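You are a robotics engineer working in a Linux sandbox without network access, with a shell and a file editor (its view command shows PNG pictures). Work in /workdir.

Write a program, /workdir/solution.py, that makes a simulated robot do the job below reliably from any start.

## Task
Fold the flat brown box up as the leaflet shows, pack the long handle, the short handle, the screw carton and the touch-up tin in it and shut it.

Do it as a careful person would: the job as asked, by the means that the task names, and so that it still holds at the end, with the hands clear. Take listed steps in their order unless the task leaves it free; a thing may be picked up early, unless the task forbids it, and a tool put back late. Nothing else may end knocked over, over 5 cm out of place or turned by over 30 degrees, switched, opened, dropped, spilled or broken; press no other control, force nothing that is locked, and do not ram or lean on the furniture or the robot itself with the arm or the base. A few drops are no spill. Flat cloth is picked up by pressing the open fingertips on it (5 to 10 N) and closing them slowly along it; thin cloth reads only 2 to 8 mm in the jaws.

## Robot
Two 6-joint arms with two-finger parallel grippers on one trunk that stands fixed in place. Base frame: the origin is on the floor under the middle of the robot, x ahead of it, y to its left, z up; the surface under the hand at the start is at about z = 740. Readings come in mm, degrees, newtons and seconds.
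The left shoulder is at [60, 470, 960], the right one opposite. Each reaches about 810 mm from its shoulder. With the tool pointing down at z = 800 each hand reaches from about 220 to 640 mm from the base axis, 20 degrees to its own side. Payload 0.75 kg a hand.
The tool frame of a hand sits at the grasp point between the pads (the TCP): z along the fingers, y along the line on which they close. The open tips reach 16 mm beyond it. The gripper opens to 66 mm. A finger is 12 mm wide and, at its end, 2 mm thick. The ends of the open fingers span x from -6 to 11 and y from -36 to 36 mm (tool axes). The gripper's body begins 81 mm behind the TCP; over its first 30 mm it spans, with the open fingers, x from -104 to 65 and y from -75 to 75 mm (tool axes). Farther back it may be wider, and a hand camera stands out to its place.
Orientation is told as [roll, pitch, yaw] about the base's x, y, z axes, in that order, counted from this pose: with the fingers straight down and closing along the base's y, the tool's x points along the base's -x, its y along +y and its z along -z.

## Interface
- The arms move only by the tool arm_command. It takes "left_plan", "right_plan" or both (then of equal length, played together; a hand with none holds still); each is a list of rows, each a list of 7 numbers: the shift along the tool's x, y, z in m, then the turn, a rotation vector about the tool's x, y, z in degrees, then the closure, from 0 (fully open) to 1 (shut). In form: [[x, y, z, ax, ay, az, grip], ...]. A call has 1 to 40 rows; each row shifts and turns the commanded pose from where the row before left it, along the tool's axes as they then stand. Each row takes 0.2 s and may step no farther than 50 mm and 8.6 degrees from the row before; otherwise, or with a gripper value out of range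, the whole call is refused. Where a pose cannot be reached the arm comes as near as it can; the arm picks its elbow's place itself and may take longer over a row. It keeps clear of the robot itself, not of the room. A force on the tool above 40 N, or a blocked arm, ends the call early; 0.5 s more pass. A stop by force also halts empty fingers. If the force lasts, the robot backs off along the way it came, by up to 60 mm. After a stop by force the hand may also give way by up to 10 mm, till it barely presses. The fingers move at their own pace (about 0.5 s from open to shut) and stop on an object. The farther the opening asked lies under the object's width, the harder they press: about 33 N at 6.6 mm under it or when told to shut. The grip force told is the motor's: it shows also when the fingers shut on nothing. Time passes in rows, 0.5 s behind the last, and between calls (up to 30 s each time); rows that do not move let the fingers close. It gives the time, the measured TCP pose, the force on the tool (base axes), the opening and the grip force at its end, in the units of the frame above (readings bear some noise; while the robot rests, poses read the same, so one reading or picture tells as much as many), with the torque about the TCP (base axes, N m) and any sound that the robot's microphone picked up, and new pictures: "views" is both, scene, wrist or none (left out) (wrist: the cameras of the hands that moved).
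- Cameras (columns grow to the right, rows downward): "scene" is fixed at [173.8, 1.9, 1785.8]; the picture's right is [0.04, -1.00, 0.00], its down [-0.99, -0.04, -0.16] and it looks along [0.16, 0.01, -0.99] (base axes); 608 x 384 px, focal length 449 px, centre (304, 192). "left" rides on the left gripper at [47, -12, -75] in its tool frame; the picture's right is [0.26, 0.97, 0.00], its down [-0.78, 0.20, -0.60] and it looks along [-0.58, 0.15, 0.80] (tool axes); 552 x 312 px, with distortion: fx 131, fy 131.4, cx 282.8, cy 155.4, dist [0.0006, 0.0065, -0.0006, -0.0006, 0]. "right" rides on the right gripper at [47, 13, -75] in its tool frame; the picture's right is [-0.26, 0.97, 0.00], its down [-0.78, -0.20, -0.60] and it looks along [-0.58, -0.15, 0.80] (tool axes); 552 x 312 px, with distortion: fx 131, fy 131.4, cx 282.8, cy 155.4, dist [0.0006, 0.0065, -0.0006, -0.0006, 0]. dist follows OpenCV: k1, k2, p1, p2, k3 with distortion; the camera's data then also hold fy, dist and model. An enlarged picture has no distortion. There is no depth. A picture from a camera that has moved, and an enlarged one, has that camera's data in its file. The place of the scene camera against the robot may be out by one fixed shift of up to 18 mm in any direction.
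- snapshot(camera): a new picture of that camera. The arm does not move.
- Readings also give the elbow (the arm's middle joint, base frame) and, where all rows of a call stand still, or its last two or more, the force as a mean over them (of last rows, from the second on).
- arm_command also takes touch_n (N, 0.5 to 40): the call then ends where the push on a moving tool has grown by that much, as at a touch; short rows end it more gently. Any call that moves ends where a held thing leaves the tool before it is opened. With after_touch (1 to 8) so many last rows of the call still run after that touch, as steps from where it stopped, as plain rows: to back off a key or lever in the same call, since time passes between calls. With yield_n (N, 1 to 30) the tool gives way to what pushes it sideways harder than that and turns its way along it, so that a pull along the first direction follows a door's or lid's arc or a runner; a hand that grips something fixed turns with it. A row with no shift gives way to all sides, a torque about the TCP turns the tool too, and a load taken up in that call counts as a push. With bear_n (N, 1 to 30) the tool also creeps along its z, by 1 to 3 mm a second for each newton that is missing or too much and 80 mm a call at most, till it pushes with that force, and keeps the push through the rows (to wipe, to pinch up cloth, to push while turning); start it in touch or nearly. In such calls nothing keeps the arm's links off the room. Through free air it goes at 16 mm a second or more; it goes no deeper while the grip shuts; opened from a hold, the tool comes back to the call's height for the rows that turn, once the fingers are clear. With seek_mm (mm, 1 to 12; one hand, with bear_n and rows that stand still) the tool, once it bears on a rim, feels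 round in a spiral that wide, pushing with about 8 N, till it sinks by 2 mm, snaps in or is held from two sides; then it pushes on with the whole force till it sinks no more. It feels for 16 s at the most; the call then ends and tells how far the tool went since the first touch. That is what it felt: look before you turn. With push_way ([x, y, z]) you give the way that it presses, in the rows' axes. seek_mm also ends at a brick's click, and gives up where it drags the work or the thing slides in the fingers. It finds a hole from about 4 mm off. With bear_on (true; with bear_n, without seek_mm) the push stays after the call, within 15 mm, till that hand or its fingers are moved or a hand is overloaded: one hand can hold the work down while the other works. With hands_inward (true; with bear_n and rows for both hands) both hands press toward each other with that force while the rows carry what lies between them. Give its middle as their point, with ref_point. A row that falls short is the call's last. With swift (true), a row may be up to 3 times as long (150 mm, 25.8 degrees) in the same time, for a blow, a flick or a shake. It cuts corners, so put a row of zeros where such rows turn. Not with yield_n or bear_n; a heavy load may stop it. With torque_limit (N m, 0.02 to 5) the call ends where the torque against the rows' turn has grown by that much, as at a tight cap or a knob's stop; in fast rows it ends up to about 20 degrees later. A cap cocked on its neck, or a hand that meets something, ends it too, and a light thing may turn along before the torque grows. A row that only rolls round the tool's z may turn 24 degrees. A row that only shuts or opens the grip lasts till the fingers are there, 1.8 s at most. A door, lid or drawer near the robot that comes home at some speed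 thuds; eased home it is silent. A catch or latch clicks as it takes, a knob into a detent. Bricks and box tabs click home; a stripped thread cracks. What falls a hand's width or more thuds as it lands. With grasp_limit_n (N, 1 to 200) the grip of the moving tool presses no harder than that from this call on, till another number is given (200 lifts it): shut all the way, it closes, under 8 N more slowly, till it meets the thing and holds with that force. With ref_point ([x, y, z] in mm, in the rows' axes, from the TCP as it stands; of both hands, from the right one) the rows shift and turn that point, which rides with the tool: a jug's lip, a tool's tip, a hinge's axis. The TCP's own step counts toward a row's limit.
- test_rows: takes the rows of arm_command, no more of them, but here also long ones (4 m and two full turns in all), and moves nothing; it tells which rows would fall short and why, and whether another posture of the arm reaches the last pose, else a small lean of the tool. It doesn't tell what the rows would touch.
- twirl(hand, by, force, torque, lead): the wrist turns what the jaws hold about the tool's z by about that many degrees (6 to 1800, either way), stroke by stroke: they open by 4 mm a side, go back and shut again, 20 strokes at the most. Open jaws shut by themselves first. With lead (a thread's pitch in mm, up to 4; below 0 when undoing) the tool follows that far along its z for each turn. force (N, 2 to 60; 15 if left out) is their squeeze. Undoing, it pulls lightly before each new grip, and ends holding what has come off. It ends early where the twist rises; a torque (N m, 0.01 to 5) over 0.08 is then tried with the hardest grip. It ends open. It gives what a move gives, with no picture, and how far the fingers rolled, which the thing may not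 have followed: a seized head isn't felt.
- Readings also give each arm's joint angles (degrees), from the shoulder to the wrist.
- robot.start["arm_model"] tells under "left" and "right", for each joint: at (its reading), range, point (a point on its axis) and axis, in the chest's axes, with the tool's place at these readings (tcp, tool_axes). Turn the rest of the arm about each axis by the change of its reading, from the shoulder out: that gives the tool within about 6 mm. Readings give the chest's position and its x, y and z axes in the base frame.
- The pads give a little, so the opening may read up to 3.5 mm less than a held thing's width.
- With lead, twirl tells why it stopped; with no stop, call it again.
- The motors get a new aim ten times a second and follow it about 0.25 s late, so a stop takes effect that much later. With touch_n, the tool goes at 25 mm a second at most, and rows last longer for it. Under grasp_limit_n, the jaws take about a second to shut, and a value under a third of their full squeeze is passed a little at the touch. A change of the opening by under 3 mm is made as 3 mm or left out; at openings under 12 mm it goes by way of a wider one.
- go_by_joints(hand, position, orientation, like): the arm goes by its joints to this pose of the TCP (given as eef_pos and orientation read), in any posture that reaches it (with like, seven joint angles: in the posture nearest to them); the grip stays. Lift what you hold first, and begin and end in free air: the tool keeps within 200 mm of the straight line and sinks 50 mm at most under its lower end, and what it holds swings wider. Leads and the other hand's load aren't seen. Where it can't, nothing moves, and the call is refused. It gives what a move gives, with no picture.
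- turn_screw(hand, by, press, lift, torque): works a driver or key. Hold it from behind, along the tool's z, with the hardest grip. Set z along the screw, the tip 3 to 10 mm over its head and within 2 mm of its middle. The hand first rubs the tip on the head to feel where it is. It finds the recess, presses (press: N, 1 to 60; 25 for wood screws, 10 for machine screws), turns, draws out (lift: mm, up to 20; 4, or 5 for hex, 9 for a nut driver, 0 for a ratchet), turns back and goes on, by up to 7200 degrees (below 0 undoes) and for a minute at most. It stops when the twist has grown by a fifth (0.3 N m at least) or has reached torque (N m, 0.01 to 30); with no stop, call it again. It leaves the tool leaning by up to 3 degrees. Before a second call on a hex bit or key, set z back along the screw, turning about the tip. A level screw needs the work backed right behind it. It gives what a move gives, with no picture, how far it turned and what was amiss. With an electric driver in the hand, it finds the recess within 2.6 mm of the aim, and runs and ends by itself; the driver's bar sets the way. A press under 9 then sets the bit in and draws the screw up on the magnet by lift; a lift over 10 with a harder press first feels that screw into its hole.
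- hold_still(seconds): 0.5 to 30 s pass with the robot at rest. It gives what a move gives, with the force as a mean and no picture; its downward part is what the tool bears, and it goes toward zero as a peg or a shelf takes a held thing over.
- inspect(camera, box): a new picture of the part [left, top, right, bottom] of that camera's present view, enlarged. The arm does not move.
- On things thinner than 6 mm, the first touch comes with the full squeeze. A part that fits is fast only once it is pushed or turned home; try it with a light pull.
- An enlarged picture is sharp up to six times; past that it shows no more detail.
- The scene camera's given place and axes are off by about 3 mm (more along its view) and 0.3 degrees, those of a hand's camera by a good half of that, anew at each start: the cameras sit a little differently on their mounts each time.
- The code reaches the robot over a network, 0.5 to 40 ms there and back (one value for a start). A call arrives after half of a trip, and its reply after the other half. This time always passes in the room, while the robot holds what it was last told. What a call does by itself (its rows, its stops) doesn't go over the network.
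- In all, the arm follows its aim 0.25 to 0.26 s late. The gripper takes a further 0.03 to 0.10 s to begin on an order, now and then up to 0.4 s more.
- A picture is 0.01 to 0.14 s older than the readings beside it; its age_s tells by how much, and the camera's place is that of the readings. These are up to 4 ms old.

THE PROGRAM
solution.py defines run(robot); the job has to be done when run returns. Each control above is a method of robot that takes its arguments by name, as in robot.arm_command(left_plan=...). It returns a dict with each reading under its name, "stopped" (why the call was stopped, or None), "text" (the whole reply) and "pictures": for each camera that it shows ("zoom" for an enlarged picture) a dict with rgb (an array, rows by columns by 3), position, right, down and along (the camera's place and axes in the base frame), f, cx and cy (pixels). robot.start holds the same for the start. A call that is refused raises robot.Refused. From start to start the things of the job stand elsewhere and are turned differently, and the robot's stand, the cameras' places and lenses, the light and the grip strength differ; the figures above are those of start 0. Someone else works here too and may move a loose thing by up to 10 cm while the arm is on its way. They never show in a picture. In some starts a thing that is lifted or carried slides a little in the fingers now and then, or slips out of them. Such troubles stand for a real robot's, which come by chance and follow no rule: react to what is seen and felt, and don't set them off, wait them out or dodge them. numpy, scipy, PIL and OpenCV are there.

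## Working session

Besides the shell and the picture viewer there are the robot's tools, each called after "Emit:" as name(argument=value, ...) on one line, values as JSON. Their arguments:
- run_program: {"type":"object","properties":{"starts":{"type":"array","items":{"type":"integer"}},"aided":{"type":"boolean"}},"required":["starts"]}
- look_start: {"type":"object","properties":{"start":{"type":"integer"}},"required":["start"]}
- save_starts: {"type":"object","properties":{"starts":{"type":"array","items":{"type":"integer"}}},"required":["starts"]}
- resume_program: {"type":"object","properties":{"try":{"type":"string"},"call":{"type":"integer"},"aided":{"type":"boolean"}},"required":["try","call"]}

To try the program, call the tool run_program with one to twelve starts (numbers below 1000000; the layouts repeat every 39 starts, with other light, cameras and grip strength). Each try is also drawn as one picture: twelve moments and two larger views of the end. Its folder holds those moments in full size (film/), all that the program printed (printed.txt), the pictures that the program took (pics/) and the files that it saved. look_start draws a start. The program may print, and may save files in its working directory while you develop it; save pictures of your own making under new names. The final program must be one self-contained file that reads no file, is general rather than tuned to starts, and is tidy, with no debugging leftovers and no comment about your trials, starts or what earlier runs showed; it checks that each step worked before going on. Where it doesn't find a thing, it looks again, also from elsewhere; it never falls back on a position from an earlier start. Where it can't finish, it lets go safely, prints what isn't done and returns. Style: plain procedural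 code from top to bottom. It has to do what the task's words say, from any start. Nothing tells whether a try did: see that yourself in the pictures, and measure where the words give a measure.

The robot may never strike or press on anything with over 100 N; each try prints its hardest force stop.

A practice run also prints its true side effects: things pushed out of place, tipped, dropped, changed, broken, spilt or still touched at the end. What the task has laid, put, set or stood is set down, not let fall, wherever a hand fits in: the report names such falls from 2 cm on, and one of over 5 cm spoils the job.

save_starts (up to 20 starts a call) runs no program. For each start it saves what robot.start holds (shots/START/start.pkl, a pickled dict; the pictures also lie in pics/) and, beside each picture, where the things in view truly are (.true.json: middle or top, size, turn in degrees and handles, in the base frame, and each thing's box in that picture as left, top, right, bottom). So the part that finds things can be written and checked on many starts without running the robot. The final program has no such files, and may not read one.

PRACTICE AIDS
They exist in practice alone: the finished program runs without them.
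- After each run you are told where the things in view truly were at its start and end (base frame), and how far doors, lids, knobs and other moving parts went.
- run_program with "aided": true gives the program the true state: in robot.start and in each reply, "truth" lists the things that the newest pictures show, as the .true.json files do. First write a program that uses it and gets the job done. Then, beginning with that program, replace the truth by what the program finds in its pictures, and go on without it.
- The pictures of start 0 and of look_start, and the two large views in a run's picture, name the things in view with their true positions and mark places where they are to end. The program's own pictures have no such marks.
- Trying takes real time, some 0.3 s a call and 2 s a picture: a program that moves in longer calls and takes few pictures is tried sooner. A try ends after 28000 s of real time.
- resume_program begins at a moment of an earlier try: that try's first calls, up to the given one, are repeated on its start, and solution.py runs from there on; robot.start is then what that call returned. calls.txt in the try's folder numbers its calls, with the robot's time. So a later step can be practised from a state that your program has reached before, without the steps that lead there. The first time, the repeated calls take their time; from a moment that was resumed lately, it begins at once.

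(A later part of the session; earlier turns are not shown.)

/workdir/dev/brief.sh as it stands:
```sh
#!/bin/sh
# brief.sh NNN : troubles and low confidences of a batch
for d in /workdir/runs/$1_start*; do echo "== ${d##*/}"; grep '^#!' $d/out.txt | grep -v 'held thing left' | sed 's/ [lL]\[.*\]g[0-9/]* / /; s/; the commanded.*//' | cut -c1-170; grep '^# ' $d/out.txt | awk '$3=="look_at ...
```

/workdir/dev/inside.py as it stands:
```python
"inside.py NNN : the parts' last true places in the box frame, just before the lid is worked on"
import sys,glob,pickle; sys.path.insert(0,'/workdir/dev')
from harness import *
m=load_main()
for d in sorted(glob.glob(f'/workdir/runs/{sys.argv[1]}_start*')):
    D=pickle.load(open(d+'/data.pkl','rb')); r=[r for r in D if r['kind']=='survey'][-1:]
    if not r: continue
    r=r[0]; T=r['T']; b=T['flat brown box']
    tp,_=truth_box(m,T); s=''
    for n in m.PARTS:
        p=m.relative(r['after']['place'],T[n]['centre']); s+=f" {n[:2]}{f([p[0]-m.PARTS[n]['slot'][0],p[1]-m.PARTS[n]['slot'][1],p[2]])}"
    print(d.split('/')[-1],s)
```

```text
truly, parts that move: flat brown box left front ear turns from 90 (shut) to 0 (open) degrees: -0 at the start, -28.1 to 158.8 on the way, 89.6 at the end; flat brown box left side turns from 90 (shut) to 0 (open) degrees: 0 at the start, 0 to 148.7 on the way, 91.5 at the end; flat brown box front wall turns from 90 (shut) to 0 (open) degrees: -0 at the start, -0 to 90.6 on the way, 89.5 at the end; flat brown box wall top turns from 90 (shut) to 0 (open) degrees: -0 at the start, -0 to 86.6 on the way, 81.6 at the end; flat brown box inner wall turns from 90 (shut) to 0 (open) degrees: 0 at the start, 0 to 112.6 on the way, 97.5 at the end; flat brown box left back ear turns from 90 (shut) to 0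 (open) degrees: 0 at the start, -28.3 to 172 on the way, 94.8 at the end; flat brown box back wall turns from 90 (shut) to 0 (open) degrees: -0 at the start, -7.3 to 90.8 on the way, 87.8 at the end; flat brown box right front ear turns from 90 (shut) to 0 (open) degrees: -0 at the start, -18 to 146.3 on the way, 89.6 at the end

start 2110: the program ran to its end; ended at 1070 s after 464 calls; force stops 0; side effects: none; picture: runs/119_start2110/film.png
truly, at the start (base frame, mm): flat brown box middle [359.0, 158.0, 741.0], turned -4.0 degrees; long handle middle [402.0, -208.0, 748.0], turned -148.0 degrees; flat brown box inside top [359.0, 160.0, 743.0], turned -4.0 degrees; short handle middle [524.0, -124.0, 748.0], turned 98.0 degrees; screw carton middle [255.0, -253.0, 750.0], turned 111.0 degrees; touch-up tin middle [391.0, -83.0, 751.0], turned -168.0 degrees; flat brown box front wall middle [351.0, 43.0, 741.0], turned to -0.0 degrees (shut 90.0, open 0.0); flat brown box wall top middle [349.0, 16.0, 741.0], turned to -0.0 degrees (shut 90.0, open 0.0); flat brown box left side middle [233.0, 167.0, 741.0], turned to 0.0 degrees (shut 90.0, open 0.0); flat brown box inner wall middle [347.0, -11.0, 741.0], turned to 0.0 degrees (shut 90.0, open 0.0); flat brown box left front ear middle [226.0, 50.0, 741.0], turned to -0.0 degrees (shut 90.0, open 0.0); flat brown box right side middle [484.0, 150.0, 741.0], turned to 0.0 degrees (shut 90.0, open 0.0); flat brown box right front ear middle [476.0, 33.0, 741.0], turned to -0.0 degrees (shut 90.0, open 0.0); flat brown box back wall middle [367.0, 274.0, 741.0], turned to -0.0 degrees (shut 90.0, open 0.0); flat brown box left back ear middle [241.0, 282.0, 741.0], turned to 0.0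 degrees (shut 90.0, open 0.0); flat brown box right back ear middle [492.0, 265.0, 741.0], turned to 0.0 degrees (shut 90.0, open 0.0)
truly, at the end (base frame, mm): flat brown box middle [392.0, -72.0, 741.0], turned -3.0 degrees; flat brown box inside top [392.0, -71.0, 743.0], turned -3.0 degrees; flat brown box wall top middle [386.0, -161.0, 790.0], turned to 80.3 degrees (shut 90.0, open 0.0); flat brown box front wall middle [386.0, -164.0, 766.0], turned to 89.5 degrees (shut 90.0, open 0.0); flat brown box inner wall middle [387.0, -157.0, 767.0], turned to 98.8 degrees (shut 90.0, open 0.0); flat brown box lid flap middle [387.0, -153.0, 767.0], turned to 87.1 degrees (shut 90.0, open 0.0); flat brown box lid middle [392.0, -66.0, 788.0], turned to 92.8 degrees (shut 90.0, open 0.0); flat brown box right lid wing middle [486.0, -74.0, 770.0], turned to 98.1 degrees (shut 90.0, open 0.0); flat brown box right side middle [493.0, -78.0, 766.0], turned to 89.6 degrees (shut 90.0, open 0.0); flat brown box left lid wing middle [296.0, -63.0, 769.0], turned to 92.9 degrees (shut 90.0, open 0.0); flat brown box left side middle [291.0, -66.0, 766.0], turned to 91.5 degrees (shut 90.0, open 0.0); leaflet middle [652.0, 184.0, 873.0], turned -90.0 degrees; flat brown box back wall middle [397.0, 20.0, 766.0], turned to 88.1 degrees (shut 90.0, open 0.0); flat brown box left back ear middle [323.0, 17.0, 765.0], turned to 96.4 degrees (shut 90.0, open 0.0); flat brown box right back ear middle [471.0, 9.0, 766.0], turned to 94.6 degrees (shut 90.0, open 0.0); packed carton middle [765.0, -352.0, 890.0], turned -95.0 degrees
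truly, parts that move: flat brown box front wall turns from 90 (shut) to 0 (open) degrees: -0 at the start, -0 to 90.6 on the way, 89.5 at the end; flat brown box wall top turns from 90 (shut) to 0 (open) degrees: -0 at the start, -0 to 86.3 on the way, 80.3 at the end; flat brown box left side turns from 90 (shut) to 0 (open) degrees: 0 at the start, 0 to 148.6 on the way, 91.5 at the end; flat brown box inner wall turns from 90 (shut) to 0 (open) degrees: 0 at the start, 0 to 110.1 on the way, 98.8 at the end; flat brown box left front ear turns from 90 (shut) to 0 (open) degrees: -0 at the start, -28 to 155.9 on the way, 89.6 at the end; flat brown box right side turns from 90 (shut) to 0 (open) degrees: 0 at the start, 0 to 144.5 on the way, 89.6 at the end; flat brown box right front ear turns from 90 (shut) to 0 (open) degrees: -0 at the start, -17.6 to 145.9 on the way, 89.6 at the end; flat brown box back wall turns from 90 (shut) to 0 (open) degrees: -0 at the start, -0.1 to 90.7 on the way, 88.1 at the end

start 2108: the program ran to its end; ended at 1015 s after 428 calls; force stops 0; side effects: none; picture: runs/119_start2108/film.png
truly, at the start (base frame, mm): flat brown box middle [300.0, 78.0, 741.0], turned -3.0 degrees; long handle middle [261.0, -157.0, 748.0], turned -3.0 degrees; flat brown box inside top [300.0, 79.0, 743.0], turned -3.0 degrees; short handle middle [400.0, -165.0, 748.0], turned 141.0 degrees; screw carton middle [312.0, -252.0, 750.0], turned 0.0 degrees; touch-up tin middle [495.0, -288.0, 751.0], turned -70.0 degrees; flat brown box front wall middle [294.0, -38.0, 741.0], turned to -0.0 degrees (shut 90.0, open 0.0); flat brown box wall top middle [292.0, -65.0, 741.0], turned to -0.0 degrees (shut 90.0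, open 0.0); flat brown box left side middle [174.0, 84.0, 741.0], turned to 0.0 degrees (shut 90.0, open 0.0); flat brown box inner wall middle [291.0, -92.0, 741.0], turned to -0.0 degrees (shut 90.0, open 0.0); flat brown box left front ear middle [168.0, -33.0, 742.0], turned to -0.0 degrees (shut 90.0, open 0.0); flat brown box right side middle [425.0, 71.0, 741.0], turned to 0.0 degrees (shut 90.0, open 0.0); flat brown box right front ear middle [419.0, -46.0, 741.0], turned to 0.0 degrees (shut 90.0, open 0.0); flat brown box back wall middle [306.0, 193.0, 741.0], turned to -0.0 degrees (shut 90.0, open 0.0); flat brown box left back ear middle [181.0, 200.0, 741.0], turned to 0.0 degrees (shut 90.0, open 0.0); flat brown box right back ear middle [431.0, 186.0, 741.0], turned to 0.0 degrees (shut 90.0, open 0.0)
truly, at the end (base frame, mm): flat brown box middle [396.0, -59.0, 741.0], turned -6.0 degrees; long handle middle [396.0, -3.0, 751.0], turned 174.0 degrees; flat brown box inside top [396.0, -57.0, 743.0], turned -6.0 degrees; flat brown box wall top middle [386.0, -147.0, 790.0], turned to 83.7 degrees (shut 90.0, open 0.0); flat brown box front wall middle [386.0, -150.0, 766.0], turned to 89.4 degrees (shut 90.0, open 0.0); flat brown box lid flap middle [387.0, -139.0, 770.0], turned to 87.7 degrees (shut 90.0, open 0.0); flat brown box inner wall middle [387.0, -143.0, 767.0], turned to 95.4 degrees (shut 90.0, open 0.0); flat brown box lid middle [396.0, -53.0, 789.0], turned to 92.1 degrees (shut 90.0, open 0.0); flat brown box right lid wing middle [490.0, -66.0, 771.0], turned to 98.9 degrees (shut 90.0, open 0.0); flat brown box right side middle [497.0, -70.0, 766.0], turned to 89.6 degrees (shut 90.0, open 0.0); flat brown box left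 lid wing middle [301.0, -46.0, 771.0], turned to 93.1 degrees (shut 90.0, open 0.0); flat brown box left side middle [295.0, -49.0, 766.0], turned to 91.5 degrees (shut 90.0, open 0.0); flat brown box back wall middle [405.0, 33.0, 766.0], turned to 88.0 degrees (shut 90.0, open 0.0); flat brown box left back ear middle [331.0, 33.0, 765.0], turned to 96.5 degrees (shut 90.0, open 0.0); flat brown box right back ear middle [479.0, 19.0, 766.0], turned to 94.6 degrees (shut 90.0, open 0.0); packed carton middle [715.0, -352.0, 890.0], turned -95.0 degrees
truly, parts that move: flat brown box front wall turns from 90 (shut) to 0 (open) degrees: -0 at the start, -0 to 90.6 on the way, 89.4 at the end; flat brown box wall top turns from 90 (shut) to 0 (open) degrees: -0 at the start, -0 to 86.9 on the way, 83.7 at the end; flat brown box left side turns from 90 (shut) to 0 (open) degrees: 0 at the start, 0 to 148.2 on the way, 91.5 at the end; flat brown box inner wall turns from 90 (shut) to 0 (open) degrees: -0 at the start, -0 to 110.6 on the way, 95.4 at the end; flat brown box left front ear turns from 90 (shut) to 0 (open) degrees: -0 at the start, -27.2 to 158.8 on the way, 89.6 at the end; flat brown box right side turns from 90 (shut) to 0 (open) degrees: 0 at the start, 0 to 147.8 on the way, 89.6 at the end; flat brown box right front ear turns from 90 (shut) to 0 (open) degrees: 0 at the start, -31.6 to 149.4 on the way, 89.6 at the end; flat brown box back wall turns from 90 (shut) to 0 (open) degrees: -0 at the start, -2.9 to 90.7 on the way, 88 at the end

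start 2085: the program ran to its end; ended at 1132 s after 483 calls; force stops 0; side effects: none; picture: runs/119_start2085/film.png
truly, at the start (base frame, mm): flat brown box middle [304.0, 153.0, 741.0], turned -11.0 degrees; long handle middle [267.0, -125.0, 748.0], turned 8.0 degrees; flat brown box inside top [305.0, 155.0, 743.0], turned -11.0 degrees; short handle middle [291.0, -326.0, 748.0], turned 33.0 degrees; screw carton middle [489.0, -243.0, 750.0], turned 50.0 degrees; touch-up tin middle [490.0, -171.0, 751.0], turned -97.0 degrees; flat brown box front wall middle [283.0, 39.0, 741.0], turned to -0.0 degrees (shut 90.0, open 0.0); flat brown box wall top middle [277.0, 13.0, 741.0], turned to -0.0 degrees (shut 90.0, open 0.0); flat brown box inner wall middle [272.0, -14.0, 741.0], turned to 0.0 degrees (shut 90.0, open 0.0); flat brown box left front ear middle [159.0, 61.0, 741.0], turned to -0.0 degrees (shut 90.0, open 0.0); flat brown box right front ear middle [406.0, 14.0, 741.0], turned to -0.0 degrees (shut 90.0, open 0.0); flat brown box left side middle [181.0, 177.0, 741.0], turned to 0.0 degrees (shut 90.0, open 0.0); flat brown box right side middle [428.0, 130.0, 741.0], turned to 0.0 degrees (shut 90.0, open 0.0); flat brown box back wall middle [326.0, 267.0, 741.0], turned to -0.0 degrees (shut 90.0, open 0.0); flat brown box left back ear middle [202.0, 290.0, 741.0], turned to 0.0 degrees (shut 90.0, open 0.0); flat brown box right back ear middle [449.0, 243.0, 741.0], turned to 0.0 degrees (shut 90.0, open 0.0)
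truly, at the end (base frame, mm): flat brown box middle [391.0, -59.0, 741.0], turned 0.0 degrees; flat brown box inside top [391.0, -57.0, 743.0], turned 0.0 degrees; flat brown box wall top middle [390.0, -148.0, 790.0], turned to 81.4 degrees (shut 90.0, open 0.0); flat brown box front wall middle [390.0, -151.0, 766.0], turned to 89.5 degrees (shut 90.0, open 0.0); flat brown box inner wall middle [390.0, -144.0, 767.0], turned to 97.7 degrees (shut 90.0, open 0.0); flat brown box lid flap middle [390.0, -140.0, 769.0], turned to 87.5 degrees (shut 90.0, open 0.0); flat brown box lid middle [391.0, -53.0, 789.0], turned to 92.3 degrees (shut 90.0, open 0.0); flat brown box right lid wing middle [485.0, -56.0, 770.0], turned to 98.0 degrees (shut 90.0, open 0.0); flat brown box left lid wing middle [295.0, -55.0, 770.0], turned to 93.2 degrees (shut 90.0, open 0.0); flat brown box right side middle [492.0, -60.0, 766.0], turned to 89.6 degrees (shut 90.0, open 0.0); flat brown box left side middle [290.0, -58.0, 766.0], turned to 91.2 degrees (shut 90.0, open 0.0); leaflet middle [635.0, 138.0, 873.0], turned -83.0 degrees; flat brown box back wall middle [391.0, 33.0, 766.0], turned to 88.0 degrees (shut 90.0, open 0.0); flat brown box right back ear middle [466.0, 26.0, 766.0], turned to 94.6 degrees (shut 90.0, open 0.0); flat brown box left back ear middle [317.0, 27.0, 765.0], turned to 96.1 degrees (shut 90.0, open 0.0); packed carton middle [715.0, -352.0, 890.0], turned -95.0 degrees
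truly, parts that move: flat brown box front wall turns from 90 (shut) to 0 (open) degrees: -0 at the start, -0 to 90.6 on the way, 89.5 at the end; flat brown box wall top turns from 90 (shut) to 0 (open) degrees: -0 at the start, -0 to 86.2 on the way, 81.4 at the end; flat brown box inner wall turns from 90 (shut) to 0 (open) degrees: 0 at the start, 0 to 111.6 on the way, 97.7 at the end; flat brown box left front ear turns from 90 (shut) to 0 (open) degrees: -0 at the start, -28.1 to 156.7 on the way, 89.6 at the end; flat brown box right front ear turns from 90 (shut) to 0 (open) degrees: -0 at the start, -18.1 to 150.2 on the way, 89.6 at the end; flat brown box left side turns from 90 (shut) to 0 (open) degrees: 0 at the start, 0 to 148.6 on the way, 91.2 at the end; flat brown box right side turns from 90 (shut) to 0 (open) degrees: 0 at the start, 0 to 144.7 on the way, 89.6 at the end; flat brown box back wall turns from 90 (shut) to 0 (open) degrees: -0 at the start, -2.7 to 90.7 on the way, 88 at the end

start 2065: the program ran to its end; ended at 1252 s after 541 calls; force stops 0; side effects: none; picture: runs/119_start2065/film.png
truly, at the start (base frame, mm): flat brown box middle [263.0, 191.0, 741.0], turned -2.0 degrees; long handle middle [477.0, -98.0, 748.0], turned 52.0 degrees; flat brown box inside top [263.0, 193.0, 743.0], turned -2.0 degrees; short handle middle [260.0, -181.0, 748.0], turned -6.0 degrees; screw carton middle [340.0, -263.0, 750.0], turned 165.0 degrees; touch-up tin middle [266.0, -91.0, 751.0], turned 162.0 degrees; flat brown box right side middle [389.0, 186.0, 741.0], turned to 0.0 degrees (shut 90.0, open 0.0); flat brown box right front ear middle [384.0, 69.0, 741.0], turned to -0.0 degrees (shut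 90.0, open 0.0); flat brown box front wall middle [259.0, 75.0, 741.0], turned to -0.0 degrees (shut 90.0, open 0.0); flat brown box wall top middle [257.0, 48.0, 741.0], turned to -0.0 degrees (shut 90.0, open 0.0); flat brown box inner wall middle [256.0, 21.0, 741.0], turned to 0.0 degrees (shut 90.0, open 0.0); flat brown box right back ear middle [393.0, 301.0, 741.0], turned to 0.0 degrees (shut 90.0, open 0.0); flat brown box back wall middle [267.0, 307.0, 741.0], turned to -0.0 degrees (shut 90.0, open 0.0); leaflet middle [630.0, 236.0, 873.0], turned -79.0 degrees; flat brown box right lid wing middle [387.0, 416.0, 741.0], turned to 0.0 degrees (shut 90.0, open 0.0); flat brown box lid middle [272.0, 417.0, 741.0], turned to 0.0 degrees (shut 90.0, open 0.0)
truly, at the end (base frame, mm): flat brown box middle [394.0, -61.0, 741.0], turned -2.0 degrees; flat brown box inside top [394.0, -60.0, 743.0], turned -2.0 degrees; flat brown box wall top middle [392.0, -150.0, 790.0], turned to 83.3 degrees (shut 90.0, open 0.0); flat brown box front wall middle [392.0, -153.0, 766.0], turned to 89.4 degrees (shut 90.0, open 0.0); flat brown box inner wall middle [392.0, -146.0, 767.0], turned to 95.8 degrees (shut 90.0, open 0.0); flat brown box lid flap middle [392.0, -143.0, 763.0], turned to 88.5 degrees (shut 90.0, open 0.0); flat brown box lid middle [395.0, -57.0, 786.0], turned to 91.8 degrees (shut 90.0, open 0.0); flat brown box right lid wing middle [489.0, -62.0, 768.0], turned to 98.0 degrees (shut 90.0, open 0.0); leaflet middle [635.0, 236.0, 873.0], turned -79.0 degrees; flat brown box right side middle [496.0, -64.0, 766.0], turned to 89.4 degrees (shut 90.0, open 0.0); flat brown box left lid wing middle [299.0, -56.0, 767.0], turned to 92.9 degrees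 (shut 90.0, open 0.0); flat brown box left side middle [294.0, -58.0, 766.0], turned to 91.5 degrees (shut 90.0, open 0.0); flat brown box back wall middle [397.0, 30.0, 766.0], turned to 90.3 degrees (shut 90.0, open 0.0); flat brown box left back ear middle [323.0, 29.0, 765.0], turned to 90.7 degrees (shut 90.0, open 0.0); flat brown box right back ear middle [472.0, 25.0, 766.0], turned to 89.8 degrees (shut 90.0, open 0.0); packed carton middle [715.0, -302.0, 890.0], turned -95.0 degrees
truly, parts that move: flat brown box right side turns from 90 (shut) to 0 (open) degrees: 0 at the start, 0 to 148.1 on the way, 89.4 at the end; flat brown box right front ear turns from 90 (shut) to 0 (open) degrees: -0 at the start, -32.6 to 149.3 on the way, 89.6 at the end; flat brown box front wall turns from 90 (shut) to 0 (open) degrees: -0 at the start, -0 to 90.6 on the way, 89.4 at the end; flat brown box wall top turns from 90 (shut) to 0 (open) degrees: -0 at the start, -0 to 98.1 on the way, 83.3 at the end; flat brown box inner wall turns from 90 (shut) to 0 (open) degrees: 0 at the start, 0 to 110 on the way, 95.8 at the end; flat brown box right back ear turns from 90 (shut) to 0 (open) degrees: 0 at the start, -32.6 to 172 on the way, 89.8 at the end; flat brown box back wall turns from 90 (shut) to 0 (open) degrees: -0 at the start, -2.9 to 90.8 on the way, 90.3 at the end; flat brown box right lid wing turns from 90 (shut) to 0 (open) degrees: 0 at the start, 0 to 172 on the way, 98 at the end

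start 2132: the program ran to its end; ended at 1045 s after 461 calls; force stops 0; side effects: none; picture: runs/119_start2132/film.png
truly, at the start (base frame, mm): flat brown box middle [256.0, 125.0, 741.0], turned -2.0 degrees; long handle middle [453.0, -326.0, 748.0], turned -159.0 degrees; flat brown box inside top [256.0, 126.0, 743.0], turned -2.0 degrees; short handle middle [360.0, -191.0, 748.0], turned -96.0 degrees; screw carton middle [224.0, -145.0, 750.0], turned -151.0 degrees; touch-up tin middle [263.0, -356.0, 751.0], turned 106.0 degrees; flat brown box wall top middle [251.0, -18.0, 741.0], turned to -0.0 degrees (shut 90.0, open 0.0); flat brown box inner wall middle [250.0, -45.0, 741.0], turned to 0.0 degrees (shut 90.0, open 0.0); flat brown box front wall middle [252.0, 9.0, 741.0], turned to -0.0 degrees (shut 90.0, open 0.0); flat brown box right front ear middle [378.0, 3.0, 741.0], turned to -0.0 degrees (shut 90.0, open 0.0); flat brown box right side middle [382.0, 121.0, 741.0], turned to 0.0 degrees (shut 90.0, open 0.0); flat brown box back wall middle [260.0, 240.0, 741.0], turned to -0.0 degrees (shut 90.0, open 0.0); flat brown box right back ear middle [385.0, 236.0, 741.0], turned to 0.0 degrees (shut 90.0, open 0.0); packed carton middle [715.0, -352.0, 890.0], turned -95.0 degrees; packed carton middle [715.0, -360.0, 790.0], turned -86.0 degrees; flat brown box lid middle [264.0, 351.0, 741.0], turned to 0.0 degrees (shut 90.0, open 0.0)
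truly, at the end (base frame, mm): flat brown box middle [393.0, -66.0, 741.0], turned -2.0 degrees; flat brown box inside top [393.0, -64.0, 743.0], turned -2.0 degrees; screw carton middle [365.0, -108.0, 753.0], turned -2.0 degrees; flat brown box wall top middle [389.0, -154.0, 790.0], turned to 82.9 degrees (shut 90.0, open 0.0); flat brown box front wall middle [389.0, -158.0, 766.0], turned to 89.4 degrees (shut 90.0, open 0.0); flat brown box lid flap middle [390.0, -146.0, 769.0], turned to 87.5 degrees (shut 90.0, open 0.0); flat brown box inner wall middle [389.0, -150.0, 767.0], turned to 96.2 degrees (shut 90.0, open 0.0); flat brown box lid middle [393.0, -59.0, 789.0], turned to 92.3 degrees (shut 90.0, open 0.0); flat brown box right lid wing middle [487.0, -66.0, 770.0], turned to 97.5 degrees (shut 90.0, open 0.0); flat brown box left lid wing middle [297.0, -59.0, 770.0], turned to 92.8 degrees (shut 90.0, open 0.0); flat brown box right side middle [494.0, -70.0, 766.0], turned to 89.6 degrees (shut 90.0, open 0.0); flat brown box left side middle [292.0, -62.0, 766.0], turned to 91.5 degrees (shut 90.0, open 0.0); leaflet middle [654.0, 191.0, 873.0], turned -91.0 degrees; flat brown box back wall middle [396.0, 27.0, 766.0], turned to 88.1 degrees (shut 90.0, open 0.0); flat brown box left back ear middle [322.0, 22.0, 765.0], turned to 96.8 degrees (shut 90.0, open 0.0); flat brown box right back ear middle [470.0, 17.0, 766.0], turned to 94.9 degrees (shut 90.0, open 0.0)
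truly, parts that move: flat brown box wall top turns from 90 (shut) to 0 (open) degrees: -0 at the start, -0 to 86.8 on the way, 82.9 at the end; flat brown box inner wall turns from 90 (shut) to 0 (open) degrees: 0 at the start, 0 to 111.4 on the way, 96.2 at the end; flat brown box front wall turns from 90 (shut) to 0 (open) degrees: -0 at the start, -0 to 90.6 on the way, 89.4 at the end; flat brown box right front ear turns from 90 (shut) to 0 (open) degrees: -0 at the start, -27.8 to 147.4 on the way, 89.6 at the end; flat brown box right side turns from 90 (shut) to 0 (open) degrees: 0 at the start, 0 to 146.4 on the way, 89.6 at the end; flat brown box back wall turns from 90 (shut) to 0 (open) degrees: -0 at the start, -3.6 to 90.8 on the way, 88.1 at the end; flat brown box right back ear turns from 90 (shut) to 0 (open) degrees: 0 at the start, -27.7 to 172 on the way, 94.9 at the end; flat brown box lid turns from 90 (shut) to 0 (open) degrees: 0 at the start, -2.1 to 92.3 on the way, 92.3 at the end

start 2117: the program ran to its end; ended at 1095 s after 452 calls; force stops 0; side effects: none; picture: runs/119_start2117/film.png
truly, at the start (base frame, mm): flat brown box middle [447.0, 151.0, 741.0], turned -12.0 degrees; long handle middle [404.0, -164.0, 748.0], turned -57.0 degrees; flat brown box inside top [447.0, 152.0, 743.0], turned -12.0 degrees; short handle middle [523.0, -286.0, 748.0], turned -79.0 degrees; screw carton middle [547.0, -118.0, 750.0], turned -30.0 degrees; touch-up tin middle [406.0, -336.0, 751.0], turned -86.0 degrees; flat brown box left front ear middle [300.0, 62.0, 741.0], turned to -0.0 degrees (shut 90.0, open 0.0); flat brown box inner wall middle [411.0, -16.0, 741.0], turned to 0.0 degrees (shut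 90.0, open 0.0); flat brown box left side middle [324.0, 177.0, 741.0], turned to 0.0 degrees (shut 90.0, open 0.0); flat brown box wall top middle [417.0, 11.0, 741.0], turned to -0.0 degrees (shut 90.0, open 0.0); flat brown box front wall middle [423.0, 37.0, 741.0], turned to -0.0 degrees (shut 90.0, open 0.0); flat brown box right front ear middle [545.0, 9.0, 741.0], turned to -0.0 degrees (shut 90.0, open 0.0); flat brown box left back ear middle [349.0, 290.0, 741.0], turned to 0.0 degrees (shut 90.0, open 0.0); flat brown box back wall middle [471.0, 264.0, 741.0], turned to -0.0 degrees (shut 90.0, open 0.0); flat brown box right side middle [570.0, 124.0, 741.0], turned to 0.0 degrees (shut 90.0, open 0.0); packed carton middle [765.0, -352.0, 890.0], turned -95.0 degrees
truly, at the end (base frame, mm): flat brown box middle [400.0, -69.0, 741.0], turned -4.0 degrees; long handle middle [403.0, -16.0, 751.0], turned 177.0 degrees; flat brown box inside top [400.0, -67.0, 743.0], turned -4.0 degrees; flat brown box wall top middle [394.0, -158.0, 790.0], turned to 87.9 degrees (shut 90.0, open 0.0); flat brown box front wall middle [394.0, -161.0, 766.0], turned to 89.4 degrees (shut 90.0, open 0.0); flat brown box lid flap middle [395.0, -150.0, 769.0], turned to 87.5 degrees (shut 90.0, open 0.0); flat brown box inner wall middle [395.0, -154.0, 766.0], turned to 91.3 degrees (shut 90.0, open 0.0); flat brown box lid middle [400.0, -63.0, 789.0], turned to 92.3 degrees (shut 90.0, open 0.0); flat brown box right lid wing middle [494.0, -72.0, 770.0], turned to 98.1 degrees (shut 90.0, open 0.0); flat brown box right side middle [501.0, -75.0, 766.0], turned to 89.6 degrees (shut 90.0, open 0.0); flat brown box left lid wing middle [304.0, -60.0, 770.0],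 turned to 93.3 degrees (shut 90.0, open 0.0); flat brown box left side middle [299.0, -63.0, 766.0], turned to 91.2 degrees (shut 90.0, open 0.0); flat brown box back wall middle [406.0, 23.0, 766.0], turned to 88.0 degrees (shut 90.0, open 0.0); flat brown box left back ear middle [331.0, 21.0, 765.0], turned to 96.2 degrees (shut 90.0, open 0.0); flat brown box right back ear middle [480.0, 12.0, 766.0], turned to 94.9 degrees (shut 90.0, open 0.0); leaflet middle [719.0, 88.0, 873.0], turned -98.0 degrees
truly, parts that move: flat brown box left front ear turns from 90 (shut) to 0 (open) degrees: -0 at the start, -27 to 157.1 on the way, 89.6 at the end; flat brown box inner wall turns from 90 (shut) to 0 (open) degrees: 0 at the start, 0 to 109.7 on the way, 91.3 at the end; flat brown box left side turns from 90 (shut) to 0 (open) degrees: 0 at the start, 0 to 148 on the way, 91.2 at the end; flat brown box wall top turns from 90 (shut) to 0 (open) degrees: -0 at the start, -0 to 97.4 on the way, 87.9 at the end; flat brown box front wall turns from 90 (shut) to 0 (open) degrees: -0 at the start, -0 to 90.6 on the way, 89.4 at the end; flat brown box right front ear turns from 90 (shut) to 0 (open) degrees: -0 at the start, -29.5 to 146.6 on the way, 89.6 at the end; flat brown box left back ear turns from 90 (shut) to 0 (open) degrees: 0 at the start, -27.3 to 172 on the way, 96.2 at the end; flat brown box back wall turns from 90 (shut) to 0 (open) degrees: -0 at the start, -5.6 to 90.7 on the way, 88 at the end

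start 2039: the program ran to its end; ended at 1056 s after 441 calls; force stops 0; side effects: none; picture: runs/119_start2039/film.png
truly, at the start (base frame, mm): flat brown box middle [447.0, 151.0, 741.0], turned -12.0 degrees; long handle middle [404.0, -164.0, 748.0], turned -57.0 degrees; flat brown box inside top [447.0, 152.0, 743.0], turned -12.0 degrees; short handle middle [523.0, -286.0, 748.0], turned -79.0 degrees; screw carton middle [547.0, -118.0, 750.0], turned -30.0 degrees; touch-up tin middle [406.0, -336.0, 751.0], turned -86.0 degrees; flat brown box left front ear middle [300.0, 62.0, 741.0], turned to -0.0 degrees (shut 90.0, open 0.0); flat brown box front wall middle [423.0, 37.0, 741.0], turned to -0.0 degrees (shut 90.0, open 0.0); flat brown box wall top middle [417.0, 11.0, 741.0], turned to -0.0 degrees (shut 90.0, open 0.0); flat brown box left side middle [324.0, 177.0, 741.0], turned to 0.0 degrees (shut 90.0, open 0.0); flat brown box inner wall middle [411.0, -16.0, 741.0], turned to 0.0 degrees (shut 90.0, open 0.0); flat brown box left back ear middle [349.0, 290.0, 741.0], turned to 0.0 degrees (shut 90.0, open 0.0); flat brown box right front ear middle [545.0, 9.0, 741.0], turned to -0.0 degrees (shut 90.0, open 0.0); flat brown box back wall middle [471.0, 264.0, 741.0], turned to -0.0 degrees (shut 90.0, open 0.0); flat brown box right side middle [570.0, 124.0, 741.0], turned to 0.0 degrees (shut 90.0, open 0.0); packed carton middle [765.0, -352.0, 890.0], turned -95.0 degrees
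truly, at the end (base frame, mm): flat brown box middle [408.0, -66.0, 741.0], turned -3.0 degrees; long handle middle [405.0, -13.0, 751.0], turned 177.0 degrees; flat brown box inside top [408.0, -64.0, 743.0], turned -3.0 degrees; flat brown box wall top middle [404.0, -154.0, 790.0], turned to 83.6 degrees (shut 90.0, open 0.0); flat brown box front wall middle [404.0, -158.0, 766.0], turned to 89.4 degrees (shut 90.0, open 0.0); flat brown box lid flap middle [405.0, -146.0, 770.0], turned to 87.8 degrees (shut 90.0, open 0.0); flat brown box inner wall middle [404.0, -151.0, 767.0], turned to 95.5 degrees (shut 90.0, open 0.0); flat brown box lid middle [409.0, -59.0, 789.0], turned to 92.0 degrees (shut 90.0, open 0.0); flat brown box right lid wing middle [503.0, -67.0, 771.0], turned to 97.2 degrees (shut 90.0, open 0.0); flat brown box right side middle [510.0, -71.0, 766.0], turned to 89.6 degrees (shut 90.0, open 0.0); flat brown box left lid wing middle [313.0, -58.0, 771.0], turned to 93.4 degrees (shut 90.0, open 0.0); flat brown box left side middle [307.0, -61.0, 766.0], turned to 91.5 degrees (shut 90.0, open 0.0); flat brown box back wall middle [412.0, 26.0, 766.0], turned to 88.0 degrees (shut 90.0, open 0.0); flat brown box left back ear middle [338.0, 22.0, 765.0], turned to 96.6 degrees (shut 90.0, open 0.0); flat brown box right back ear middle [487.0, 17.0, 766.0], turned to 94.6 degrees (shut 90.0, open 0.0); leaflet middle [719.0, 88.0, 873.0], turned -98.0 degrees
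truly, parts that move: flat brown box left front ear turns from 90 (shut) to 0 (open) degrees: -0 at the start, -28 to 156.2 on the way, 89.6 at the end; flat brown box front wall turns from 90 (shut) to 0 (open) degrees: -0 at the start, -0 to 90.6 on the way, 89.4 at the end; flat brown box wall top turns from 90 (shut) to 0 (open) degrees: -0 at the start, -0 to 90.7 on the way, 83.6 at the end; flat brown box left side turns from 90 (shut) to 0 (open) degrees: 0 at the start, 0 to 148.7 on the way, 91.5 at the end; flat brown box inner wall turns from 90 (shut) to 0 (open) degrees: 0 at the start, 0 to 111.2 on the way, 95.5 at the end; flat brown box left back ear turns from 90 (shut) to 0 (open) degrees: 0 at the start, -28.2 to 172 on the way, 96.6 at the end; flat brown box right front ear turns from 90 (shut) to 0 (open) degrees: -0 at the start, -18.9 to 143 on the way, 89.6 at the end; flat brown box back wall turns from 90 (shut) to 0 (open) degrees: -0 at the start, -2.9 to 90.7 on the way, 88 at the end

start 2079: the program ran to its end; ended at 983 s after 410 calls; force stops 0; side effects: none; picture: runs/119_start2079/film.png
truly, at the start (base frame, mm): flat brown box middle [357.0, 78.0, 741.0], turned 32.0 degrees; long handle middle [277.0, -213.0, 748.0], turned -4.0 degrees; flat brown box inside top [356.0, 80.0, 743.0], turned 32.0 degrees; short handle middle [391.0, -339.0, 748.0], turned -123.0 degrees; screw carton middle [396.0, -239.0, 750.0], turned -4.0 degrees; touch-up tin middle [445.0, -438.0, 751.0], turned 127.0 degrees; flat brown box front wall middle [418.0, -20.0, 741.0], turned to -0.0 degrees (shut 90.0, open 0.0); flat brown box wall top middle [433.0, -43.0, 741.0], turned to -0.0 degrees (shut 90.0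, open 0.0); flat brown box left side middle [250.0, 11.0, 741.0], turned to 0.0 degrees (shut 90.0, open 0.0); flat brown box left front ear middle [313.0, -88.0, 741.0], turned to -0.0 degrees (shut 90.0, open 0.0); flat brown box inner wall middle [447.0, -66.0, 741.0], turned to -0.0 degrees (shut 90.0, open 0.0); flat brown box back wall middle [295.0, 176.0, 741.0], turned to -0.0 degrees (shut 90.0, open 0.0); flat brown box right side middle [463.0, 145.0, 741.0], turned to 0.0 degrees (shut 90.0, open 0.0); flat brown box right front ear middle [526.0, 45.0, 741.0], turned to -0.0 degrees (shut 90.0, open 0.0); flat brown box left back ear middle [189.0, 109.0, 741.0], turned to 0.0 degrees (shut 90.0, open 0.0); flat brown box right back ear middle [402.0, 242.0, 741.0], turned to 0.0 degrees (shut 90.0, open 0.0)
truly, at the end (base frame, mm): flat brown box middle [394.0, -61.0, 741.0], turned -1.0 degrees; flat brown box inside top [394.0, -59.0, 743.0], turned -1.0 degrees; flat brown box wall top middle [392.0, -150.0, 790.0], turned to 86.3 degrees (shut 90.0, open 0.0); flat brown box front wall middle [392.0, -153.0, 766.0], turned to 89.4 degrees (shut 90.0, open 0.0); flat brown box lid flap middle [392.0, -142.0, 770.0], turned to 87.9 degrees (shut 90.0, open 0.0); flat brown box inner wall middle [392.0, -146.0, 766.0], turned to 92.8 degrees (shut 90.0, open 0.0); flat brown box right front ear middle [465.0, -151.0, 766.0], turned to 89.6 degrees (shut 90.0, open 0.0); flat brown box lid middle [394.0, -55.0, 790.0], turned to 91.9 degrees (shut 90.0, open 0.0); flat brown box right lid wing middle [489.0, -60.0, 771.0], turned to 97.7 degrees (shut 90.0, open 0.0); flat brown box right side middle [496.0, -64.0, 766.0], turned to 89.6 degrees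 (shut 90.0, open 0.0); flat brown box left lid wing middle [298.0, -55.0, 771.0], turned to 92.4 degrees (shut 90.0, open 0.0); flat brown box left side middle [293.0, -59.0, 766.0], turned to 91.2 degrees (shut 90.0, open 0.0); flat brown box back wall middle [397.0, 31.0, 766.0], turned to 88.1 degrees (shut 90.0, open 0.0); flat brown box left back ear middle [322.0, 26.0, 765.0], turned to 96.6 degrees (shut 90.0, open 0.0); flat brown box right back ear middle [471.0, 23.0, 766.0], turned to 95.1 degrees (shut 90.0, open 0.0); leaflet middle [705.0, -37.0, 873.0], turned -106.0 degrees
truly, parts that move: flat brown box front wall turns from 90 (shut) to 0 (open) degrees: -0 at the start, -0 to 90.6 on the way, 89.4 at the end; flat brown box wall top turns from 90 (shut) to 0 (open) degrees: -0 at the start, -0 to 97.5 on the way, 86.3 at the end; flat brown box left side turns from 90 (shut) to 0 (open) degrees: 0 at the start, 0 to 149.1 on the way, 91.2 at the end; flat brown box left front ear turns from 90 (shut) to 0 (open) degrees: -0 at the start, -29.2 to 157.5 on the way, 89.6 at the end; flat brown box inner wall turns from 90 (shut) to 0 (open) degrees: -0 at the start, -0 to 109.9 on the way, 92.8 at the end; flat brown box back wall turns from 90 (shut) to 0 (open) degrees: -0 at the start, -3.7 to 90.7 on the way, 88.1 at the end; flat brown box right side turns from 90 (shut) to 0 (open) degrees: 0 at the start, 0 to 144.2 on the way, 89.6 at the end; flat brown box right front ear turns from 90 (shut) to 0 (open) degrees: -0 at the start, -16.9 to 144.4 on the way, 89.6 at the end

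start 2087: the program ran to its end; ended at 1041 s after 447 calls; force stops 0; side effects: none; picture: runs/119_start2087/film.png
truly, at the start (base frame, mm): flat brown box middle [440.0, 95.0, 741.0], turned 10.0 degrees; long handle middle [456.0, -206.0, 748.0], turned -5.0 degrees; flat brown box inside top [440.0, 97.0, 743.0], turned 10.0 degrees; short handle middle [382.0, -304.0, 748.0], turned 21.0 degrees; screw carton middle [636.0, -275.0, 750.0], turned 71.0 degrees; touch-up tin middle [528.0, -325.0, 751.0], turned -154.0 degrees; flat brown box left side middle [316.0, 74.0, 741.0], turned to 0.0 degrees (shut 90.0, open 0.0); flat brown box left front ear middle [336.0, -42.0, 741.0], turned to -0.0 degrees (shut 90.0, open 0.0); flat brown box left back ear middle [297.0, 187.0, 741.0], turned to 0.0 degrees (shut 90.0, open 0.0); flat brown box inner wall middle [469.0, -73.0, 741.0], turned to 0.0 degrees (shut 90.0, open 0.0); flat brown box wall top middle [464.0, -46.0, 741.0], turned to -0.0 degrees (shut 90.0, open 0.0); flat brown box front wall middle [460.0, -19.0, 741.0], turned to -0.0 degrees (shut 90.0, open 0.0); flat brown box back wall middle [421.0, 209.0, 741.0], turned to -0.0 degrees (shut 90.0, open 0.0); flat brown box left lid wing middle [287.0, 302.0, 741.0], turned to 0.0 degrees (shut 90.0, open 0.0); flat brown box right side middle [564.0, 116.0, 741.0], turned to 0.0 degrees (shut 90.0, open 0.0); flat brown box lid middle [402.0, 318.0, 741.0], turned to 0.0 degrees (shut 90.0, open 0.0)
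truly, at the end (base frame, mm): flat brown box middle [406.0, -56.0, 741.0], turned -2.0 degrees; long handle middle [408.0, -2.0, 751.0], turned 178.0 degrees; flat brown box inside top [406.0, -54.0, 743.0], turned -2.0 degrees; flat brown box wall top middle [403.0, -144.0, 790.0], turned to 85.9 degrees (shut 90.0, open 0.0); flat brown box front wall middle [403.0, -147.0, 766.0], turned to 89.4 degrees (shut 90.0, open 0.0); flat brown box lid flap middle [403.0, -136.0, 769.0], turned to 87.6 degrees (shut 90.0, open 0.0); flat brown box inner wall middle [403.0, -140.0, 766.0], turned to 93.2 degrees (shut 90.0, open 0.0); flat brown box lid middle [406.0, -49.0, 789.0], turned to 92.2 degrees (shut 90.0, open 0.0); flat brown box right lid wing middle [501.0, -55.0, 771.0], turned to 98.1 degrees (shut 90.0, open 0.0); flat brown box right side middle [508.0, -59.0, 766.0], turned to 89.6 degrees (shut 90.0, open 0.0); flat brown box left lid wing middle [310.0, -49.0, 770.0], turned to 93.2 degrees (shut 90.0, open 0.0); flat brown box left side middle [305.0, -52.0, 766.0], turned to 91.0 degrees (shut 90.0, open 0.0); flat brown box back wall middle [409.0, 37.0, 766.0], turned to 88.0 degrees (shut 90.0, open 0.0); flat brown box left back ear middle [335.0, 33.0, 765.0], turned to 95.7 degrees (shut 90.0, open 0.0); flat brown box right back ear middle [484.0, 28.0, 766.0], turned to 94.6 degrees (shut 90.0, open 0.0); leaflet middle [750.0, 1.0, 873.0], turned -100.0 degrees
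truly, parts that move: flat brown box left side turns from 90 (shut) to 0 (open) degrees: 0 at the start, 0 to 147.2 on the way, 91 at the end; flat brown box left front ear turns from 90 (shut) to 0 (open) degrees: -0 at the start, -24.6 to 157.5 on the way, 89.6 at the end; flat brown box left back ear turns from 90 (shut) to 0 (open) degrees: 0 at the start, -24.9 to 172 on the way, 95.7 at the end; flat brown box inner wall turns from 90 (shut) to 0 (open) degrees: 0 at the start, 0 to 109.4 on the way, 93.2 at the end; flat brown box wall top turns from 90 (shut) to 0 (open) degrees: -0 at the start, -0 to 97.1 on the way, 85.9 at the end; flat brown box front wall turns from 90 (shut) to 0 (open) degrees: -0 at the start, -0 to 90.6 on the way, 89.4 at the end; flat brown box back wall turns from 90 (shut) to 0 (open) degrees: -0 at the start, -5.3 to 90.7 on the way, 88 at the end; flat brown box left lid wing turns from 90 (shut) to 0 (open) degrees: 0 at the start, 0 to 172 on the way, 93.2 at the end
```

```bash
cd /workdir; cp dev/main.py solution.py; N=$(ls runs | tail -1 | cut -c1-3); echo run $N; sh dev/brief.sh $N; python3 dev/inside.py $N
```

```text
run 119
== 119_start2022
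#! Moving the long handle: the jaws did not close on the long handle
#! The box is folded, packed and shut.

== 119_start2026
#! The box is folded, packed and shut.

== 119_start2039
#! The box is folded, packed and shut.

== 119_start2065
#! Moving the short handle: the jaws did not close on the short handle
#! The box is folded, packed and shut.

== 119_start2079
#! The box is folded, packed and shut.

== 119_start2085
#! The box is folded, packed and shut.

== 119_start2087
#! The box is folded, packed and shut.

== 119_start2108
#! The box is folded, packed and shut.

== 119_start2110
#! The box is folded, packed and shut.

== 119_start2117
#! Moving the short handle: the jaws did not close on the short handle
#! The box is folded, packed and shut.

== 119_start2129
#! The box is folded, packed and shut.

== 119_start2132
#! The box is folded, packed and shut.

119_start2022  lo[-4 -5 11] sh[-3 -7 11] sc[-13 -2 13] to[-5 -7 14]
119_start2026  lo[-2 -3 11] sh[0 -2 11] sc[1 1 13] to[-0 -5 14]
119_start2039  lo[-1 -7 11] sh[2 -4 11] sc[1 -1 13] to[2 -8 14]
119_start2065  lo[1 -2 11] sh[-1 -3 11] sc[2 2 13] to[2 -2 14]
119_start2079  lo[-1 -1 11] sh[-5 -3 11] sc[-0 5 13] to[-1 -4 14]
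119_start2085  lo[3 -3 11] sh[-1 -1 11] sc[-6 2 13] to[-2 -1 14]
119_start2087  lo[0 -1 11] sh[0 -1 11] sc[-1 6 13] to[3 -1 14]
119_start2108  lo[-5 -4 11] sh[2 -4 11] sc[-3 -2 13] to[1 -5 14]
119_start2110  lo[8 -5 11] sh[7 -4 11] sc[-2 3 13] to[8 -6 14]
119_start2117  lo[6 -5 11] sh[-1 -9 11] sc[4 2 13] to[-0 -10 14]
119_start2129  lo[-0 -2 11] sh[-3 -1 11] sc[-7 4 13] to[3 -2 14]
119_start2132  lo[-1 -7 11] sh[-6 -7 11] sc[-9 -1 13] to[-0 -8 14]
```

```bash
cd /workdir; for s in 2022 2065 2117; do echo "=== $s"; grep '^#' runs/119_start$s/out.txt | grep -B1 -A3 'did not close' | cut -c1-200; done; cat src/a_base.py | head -120
```

```text
=== 2022
# 36 look_at_part 1s long [294 -48]err[2 4 0]z748
#! Moving the long handle: the jaws did not close on the long handle
# 47 look_at_box 1s [373.4 194.1 -1.0] err[1.2 3.5 0.2]  sure 1.00
# 58 survey 26s long [202 -65]err[1 5 0]z748 short[398 -266]err[2 6 0]z748 screw[416 -80]err[2 6 -1]z750 touch[399 -158]err[2 7 0]z751 edge170
# 104 look_at_part 1s long [202 -65]err[1 5 0]z748
=== 2065
# 400 look_at_part 2s short[419 -399]err[-2 1 0]z748
#! Moving the short handle: the jaws did not close on the short handle
# 411 look_at_box 2s [392.8 -50.0 -1.3] err[-1.0 0.4 0.3] nbe97/104 fbe96/104 sure 0.94
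# 418 survey 6s short[484 -427]err[-0 2 0]z748 screw[338 -260]err[-2 3 -1]z750 touch[349 -324]err[-2 4 0]z751 edge170
# 424 look_at_box 2s [392.0 -49.5 -1.6] err[-1.2 0.9 0.2] nbe97/106 fbe96/104 sure 0.93
=== 2117
# 340 look_at_part 2s short[520 -279]err[-3 7 1]z748
#! Moving the short handle: the jaws did not close on the short handle
# 351 look_at_box 1s [396.0 -52.5 -2.5] err[-8.4 1.7 -0.1] T91/82 I89/98 nbe97/87 fbe96/88 sure 0.98
# 358 survey 5s short[444 -240]err[-4 8 -1]z748 screw[338 -290]err[-3 8 -2]z750 touch[404 -328]err[-2 8 0]z751 edge179
# 362 look_at_part 3s short[444 -242]err[-4 5 0]z748
"""Fold the flat mailer box, pack the two handles, the screw carton and the tin in it, and shut it.

Lengths are in mm, angles in degrees, forces in N. The box frame has its origin on the table under the
middle of the box's floor; u runs across the box, away from the robot, and v along it, toward the lid.

The card springs back by nearly half of any fold and is too thin to pinch off the table. So a panel is
first creased by holding it down and tipping the rest of the box up, and then folded well past its angle.
"""
import cv2
import numpy as np
from scipy.ndimage import map_coordinates
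from scipy.optimize import least_squares

TABLE = 740.0
SIDE = {'left': 1, 'right': -1}
END = {-1: 'near', 1: 'far'}
LATCHED = 67    # a front wall that is seen to stand steeper than this is latched; a loose one springs back farther

state = {}      # the robot, its last reply, the scene camera's pose and what is known of the table
arms = {}       # for each hand: its calibration, its aim and the pose last commanded
box = {}        # the box's place (x, y, yaw) and the angles of its panels
parts = {}      # the place (x, y, yaw) of each part that is still to be packed, or None if it is not seen
packed = {}     # the place (u, v, turn) of each part that was set down in the box


class Trouble(Exception):
    """A move or a step did not go as planned."""


# ---------------------------------------------------------------- geometry

def rot(x=0.0, y=0.0, z=0.0):
    """The rotation with this rotation vector."""
    return cv2.Rodrigues(np.radians(np.array([x, y, z], float)))[0]


def rotvec(rotation):
    return np.degrees(cv2.Rodrigues(np.ascontiguousarray(rotation))[0].ravel())


def cos_sin(angle):
    return np.cos(np.radians(angle)), np.sin(np.radians(angle))


def placed(place, points):
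    """Points of a thing that lies on the table at place (x, y, yaw), in the base frame."""
    return np.asarray(points, float) @ rot(z=place[2]).T + [place[0], place[1], TABLE]


def relative(place, points):
    """The reverse of placed."""
    return (np.asarray(points, float) - [place[0], place[1], TABLE]) @ rot(z=place[2])


def prism(outline, height):
    return np.array([(x, y, z) for z in (0, height) for x, y in outline], float)


def rectangle(x0, x1, y0, y1):
    return [(x0, y0), (x1, y0), (x1, y1), (x0, y1)]


# ---------------------------------------------------------------- the box and the parts

def cut_blank():
    """For each panel: its parent, a point on its hinge, the hinge's axis, and its shape as it lies flat."""
    panels = {}
    for name, parent, axis, (u0, v0), (u1, v1) in (
            ('floor', None, 0, (101.5, -91.5), (101.5, 91.5)),
            ('front wall', 'floor', -1, (102, -91.5), (102, -139.5)),
            ('wall top', 'front wall', -1, (98.3, -139.5), (98.3, -145.8)),
            ('inner wall', 'wall top', -1, (98.3, -145.8), (95.5, -191.8)),
            ('back wall', 'floor', 1, (101, 91.5), (101, 139.5)),
            ('lid', 'back wall', 1, (97, 139.5), (97, 311.7)),
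            ('flap', 'lid', 1, (91.3, 311.7), (80.3, 350.7))):
        panels[name] = (parent, (0, v0, 1.5), (axis, 0, 0), prism([(-u0, v0), (u0, v0), (u1, v1), (-u1, v1)], 3))
    for s, end in END.items():
        for name, parent, hinge, axis, outline in (
                ('side', 'floor', (101.5, 0), (0, -s, 0), rectangle(101.5, 148.7, -88.5, 88.5)),
                ('front ear', end + ' side', (0, -88.5), (-1, 0, 0),
                 [(104, -147.6), (136.7, -147.6), (146.7, -127.5), (146.7, -88.5), (104, -88.5)]),
                ('back ear', end + ' side', (0, 88.5), (1, 0, 0),
                 [(104, 88.5), (146.7, 88.5), (146.7, 123), (136.7, 143), (104, 143)]),
                ('wing', 'lid', (97, 0), (0, -s, 0),
                 [(97, 145.5), (104, 147), (113, 152.5), (121.5, 162), (129.5, 175), (136.3, 189), (136.3, 289),
                  (97, 304.5)])):
            panels[f'{end} {name}'] = (parent, (s * hinge[0], hinge[1], 1.5), axis,
                                       prism([(s * u, v) for u, v in outline], 3))
    return panels


def handle(length, slot, reach):
    end = length / 2
    blocks = [rectangle(-end, end, 4, 20), rectangle(-end, 16 - end, -20, 4), rectangle(end - 16, end, -20, 4)]
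    by_bar = [(x, 12, turn, 16) for x in (0, -14, 14) for turn in (0, 180)]
    by_post = [(x, -10, turn, 16) for x in (8 - end, end - 8) for turn in (90, -90)]
    return dict(solids=[prism(block, 16) for block in blocks], squeeze=25, reach=reach, slot=slot,
                grips=by_bar + by_post)


PANELS = cut_blank()
ROLLED = {'front wall': 90, 'wall top': 82, 'inner wall': 98, 'near front ear': 90, 'far front ear': 90}
MOUTH = np.array([(u, v, 50) for u, v in rectangle(-98, 98, -84, 86)])
LEAFLET = np.array([(x, y, z) for y in (-210, 210) for x, z in ((0, 0), (145, 265))])

# A grip is (x, y, turn of the jaws, width) in the part's frame, and a slot is (u, v) in the box.
# With the wrist farther out than reach, the shoulder is hardly strong enough to lift the part.
PARTS = {
    'long handle': handle(144, (0, 56), 535),
    'short handle': handle(96, (-27, 3), 570),
    'screw carton': dict(solids=[prism(rectangle(-28, 28, -17, 17), 20)], squeeze=10, reach=585, slot=(-20, -47),
                         grips=[(0, 0, 0, 34), (0, 0, 180, 34), (0, 0, 90, 56), (0, 0, -90, 56)]),
    'touch-up tin': dict(solids=[prism([18 * np.array(cos_sin(a)) for a in range(0, 360, 20)], 22)], squeeze=15,
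                         reach=585, slot=(56, -20), grips=[(0, 0, turn, 36) for turn in range(0, 360, 30)])}


def box_solids(angles):
    """The panels in the box frame, folded to these angles."""
    frames = {None: (np.eye(3), np.zeros(3))}
    solids = []
```

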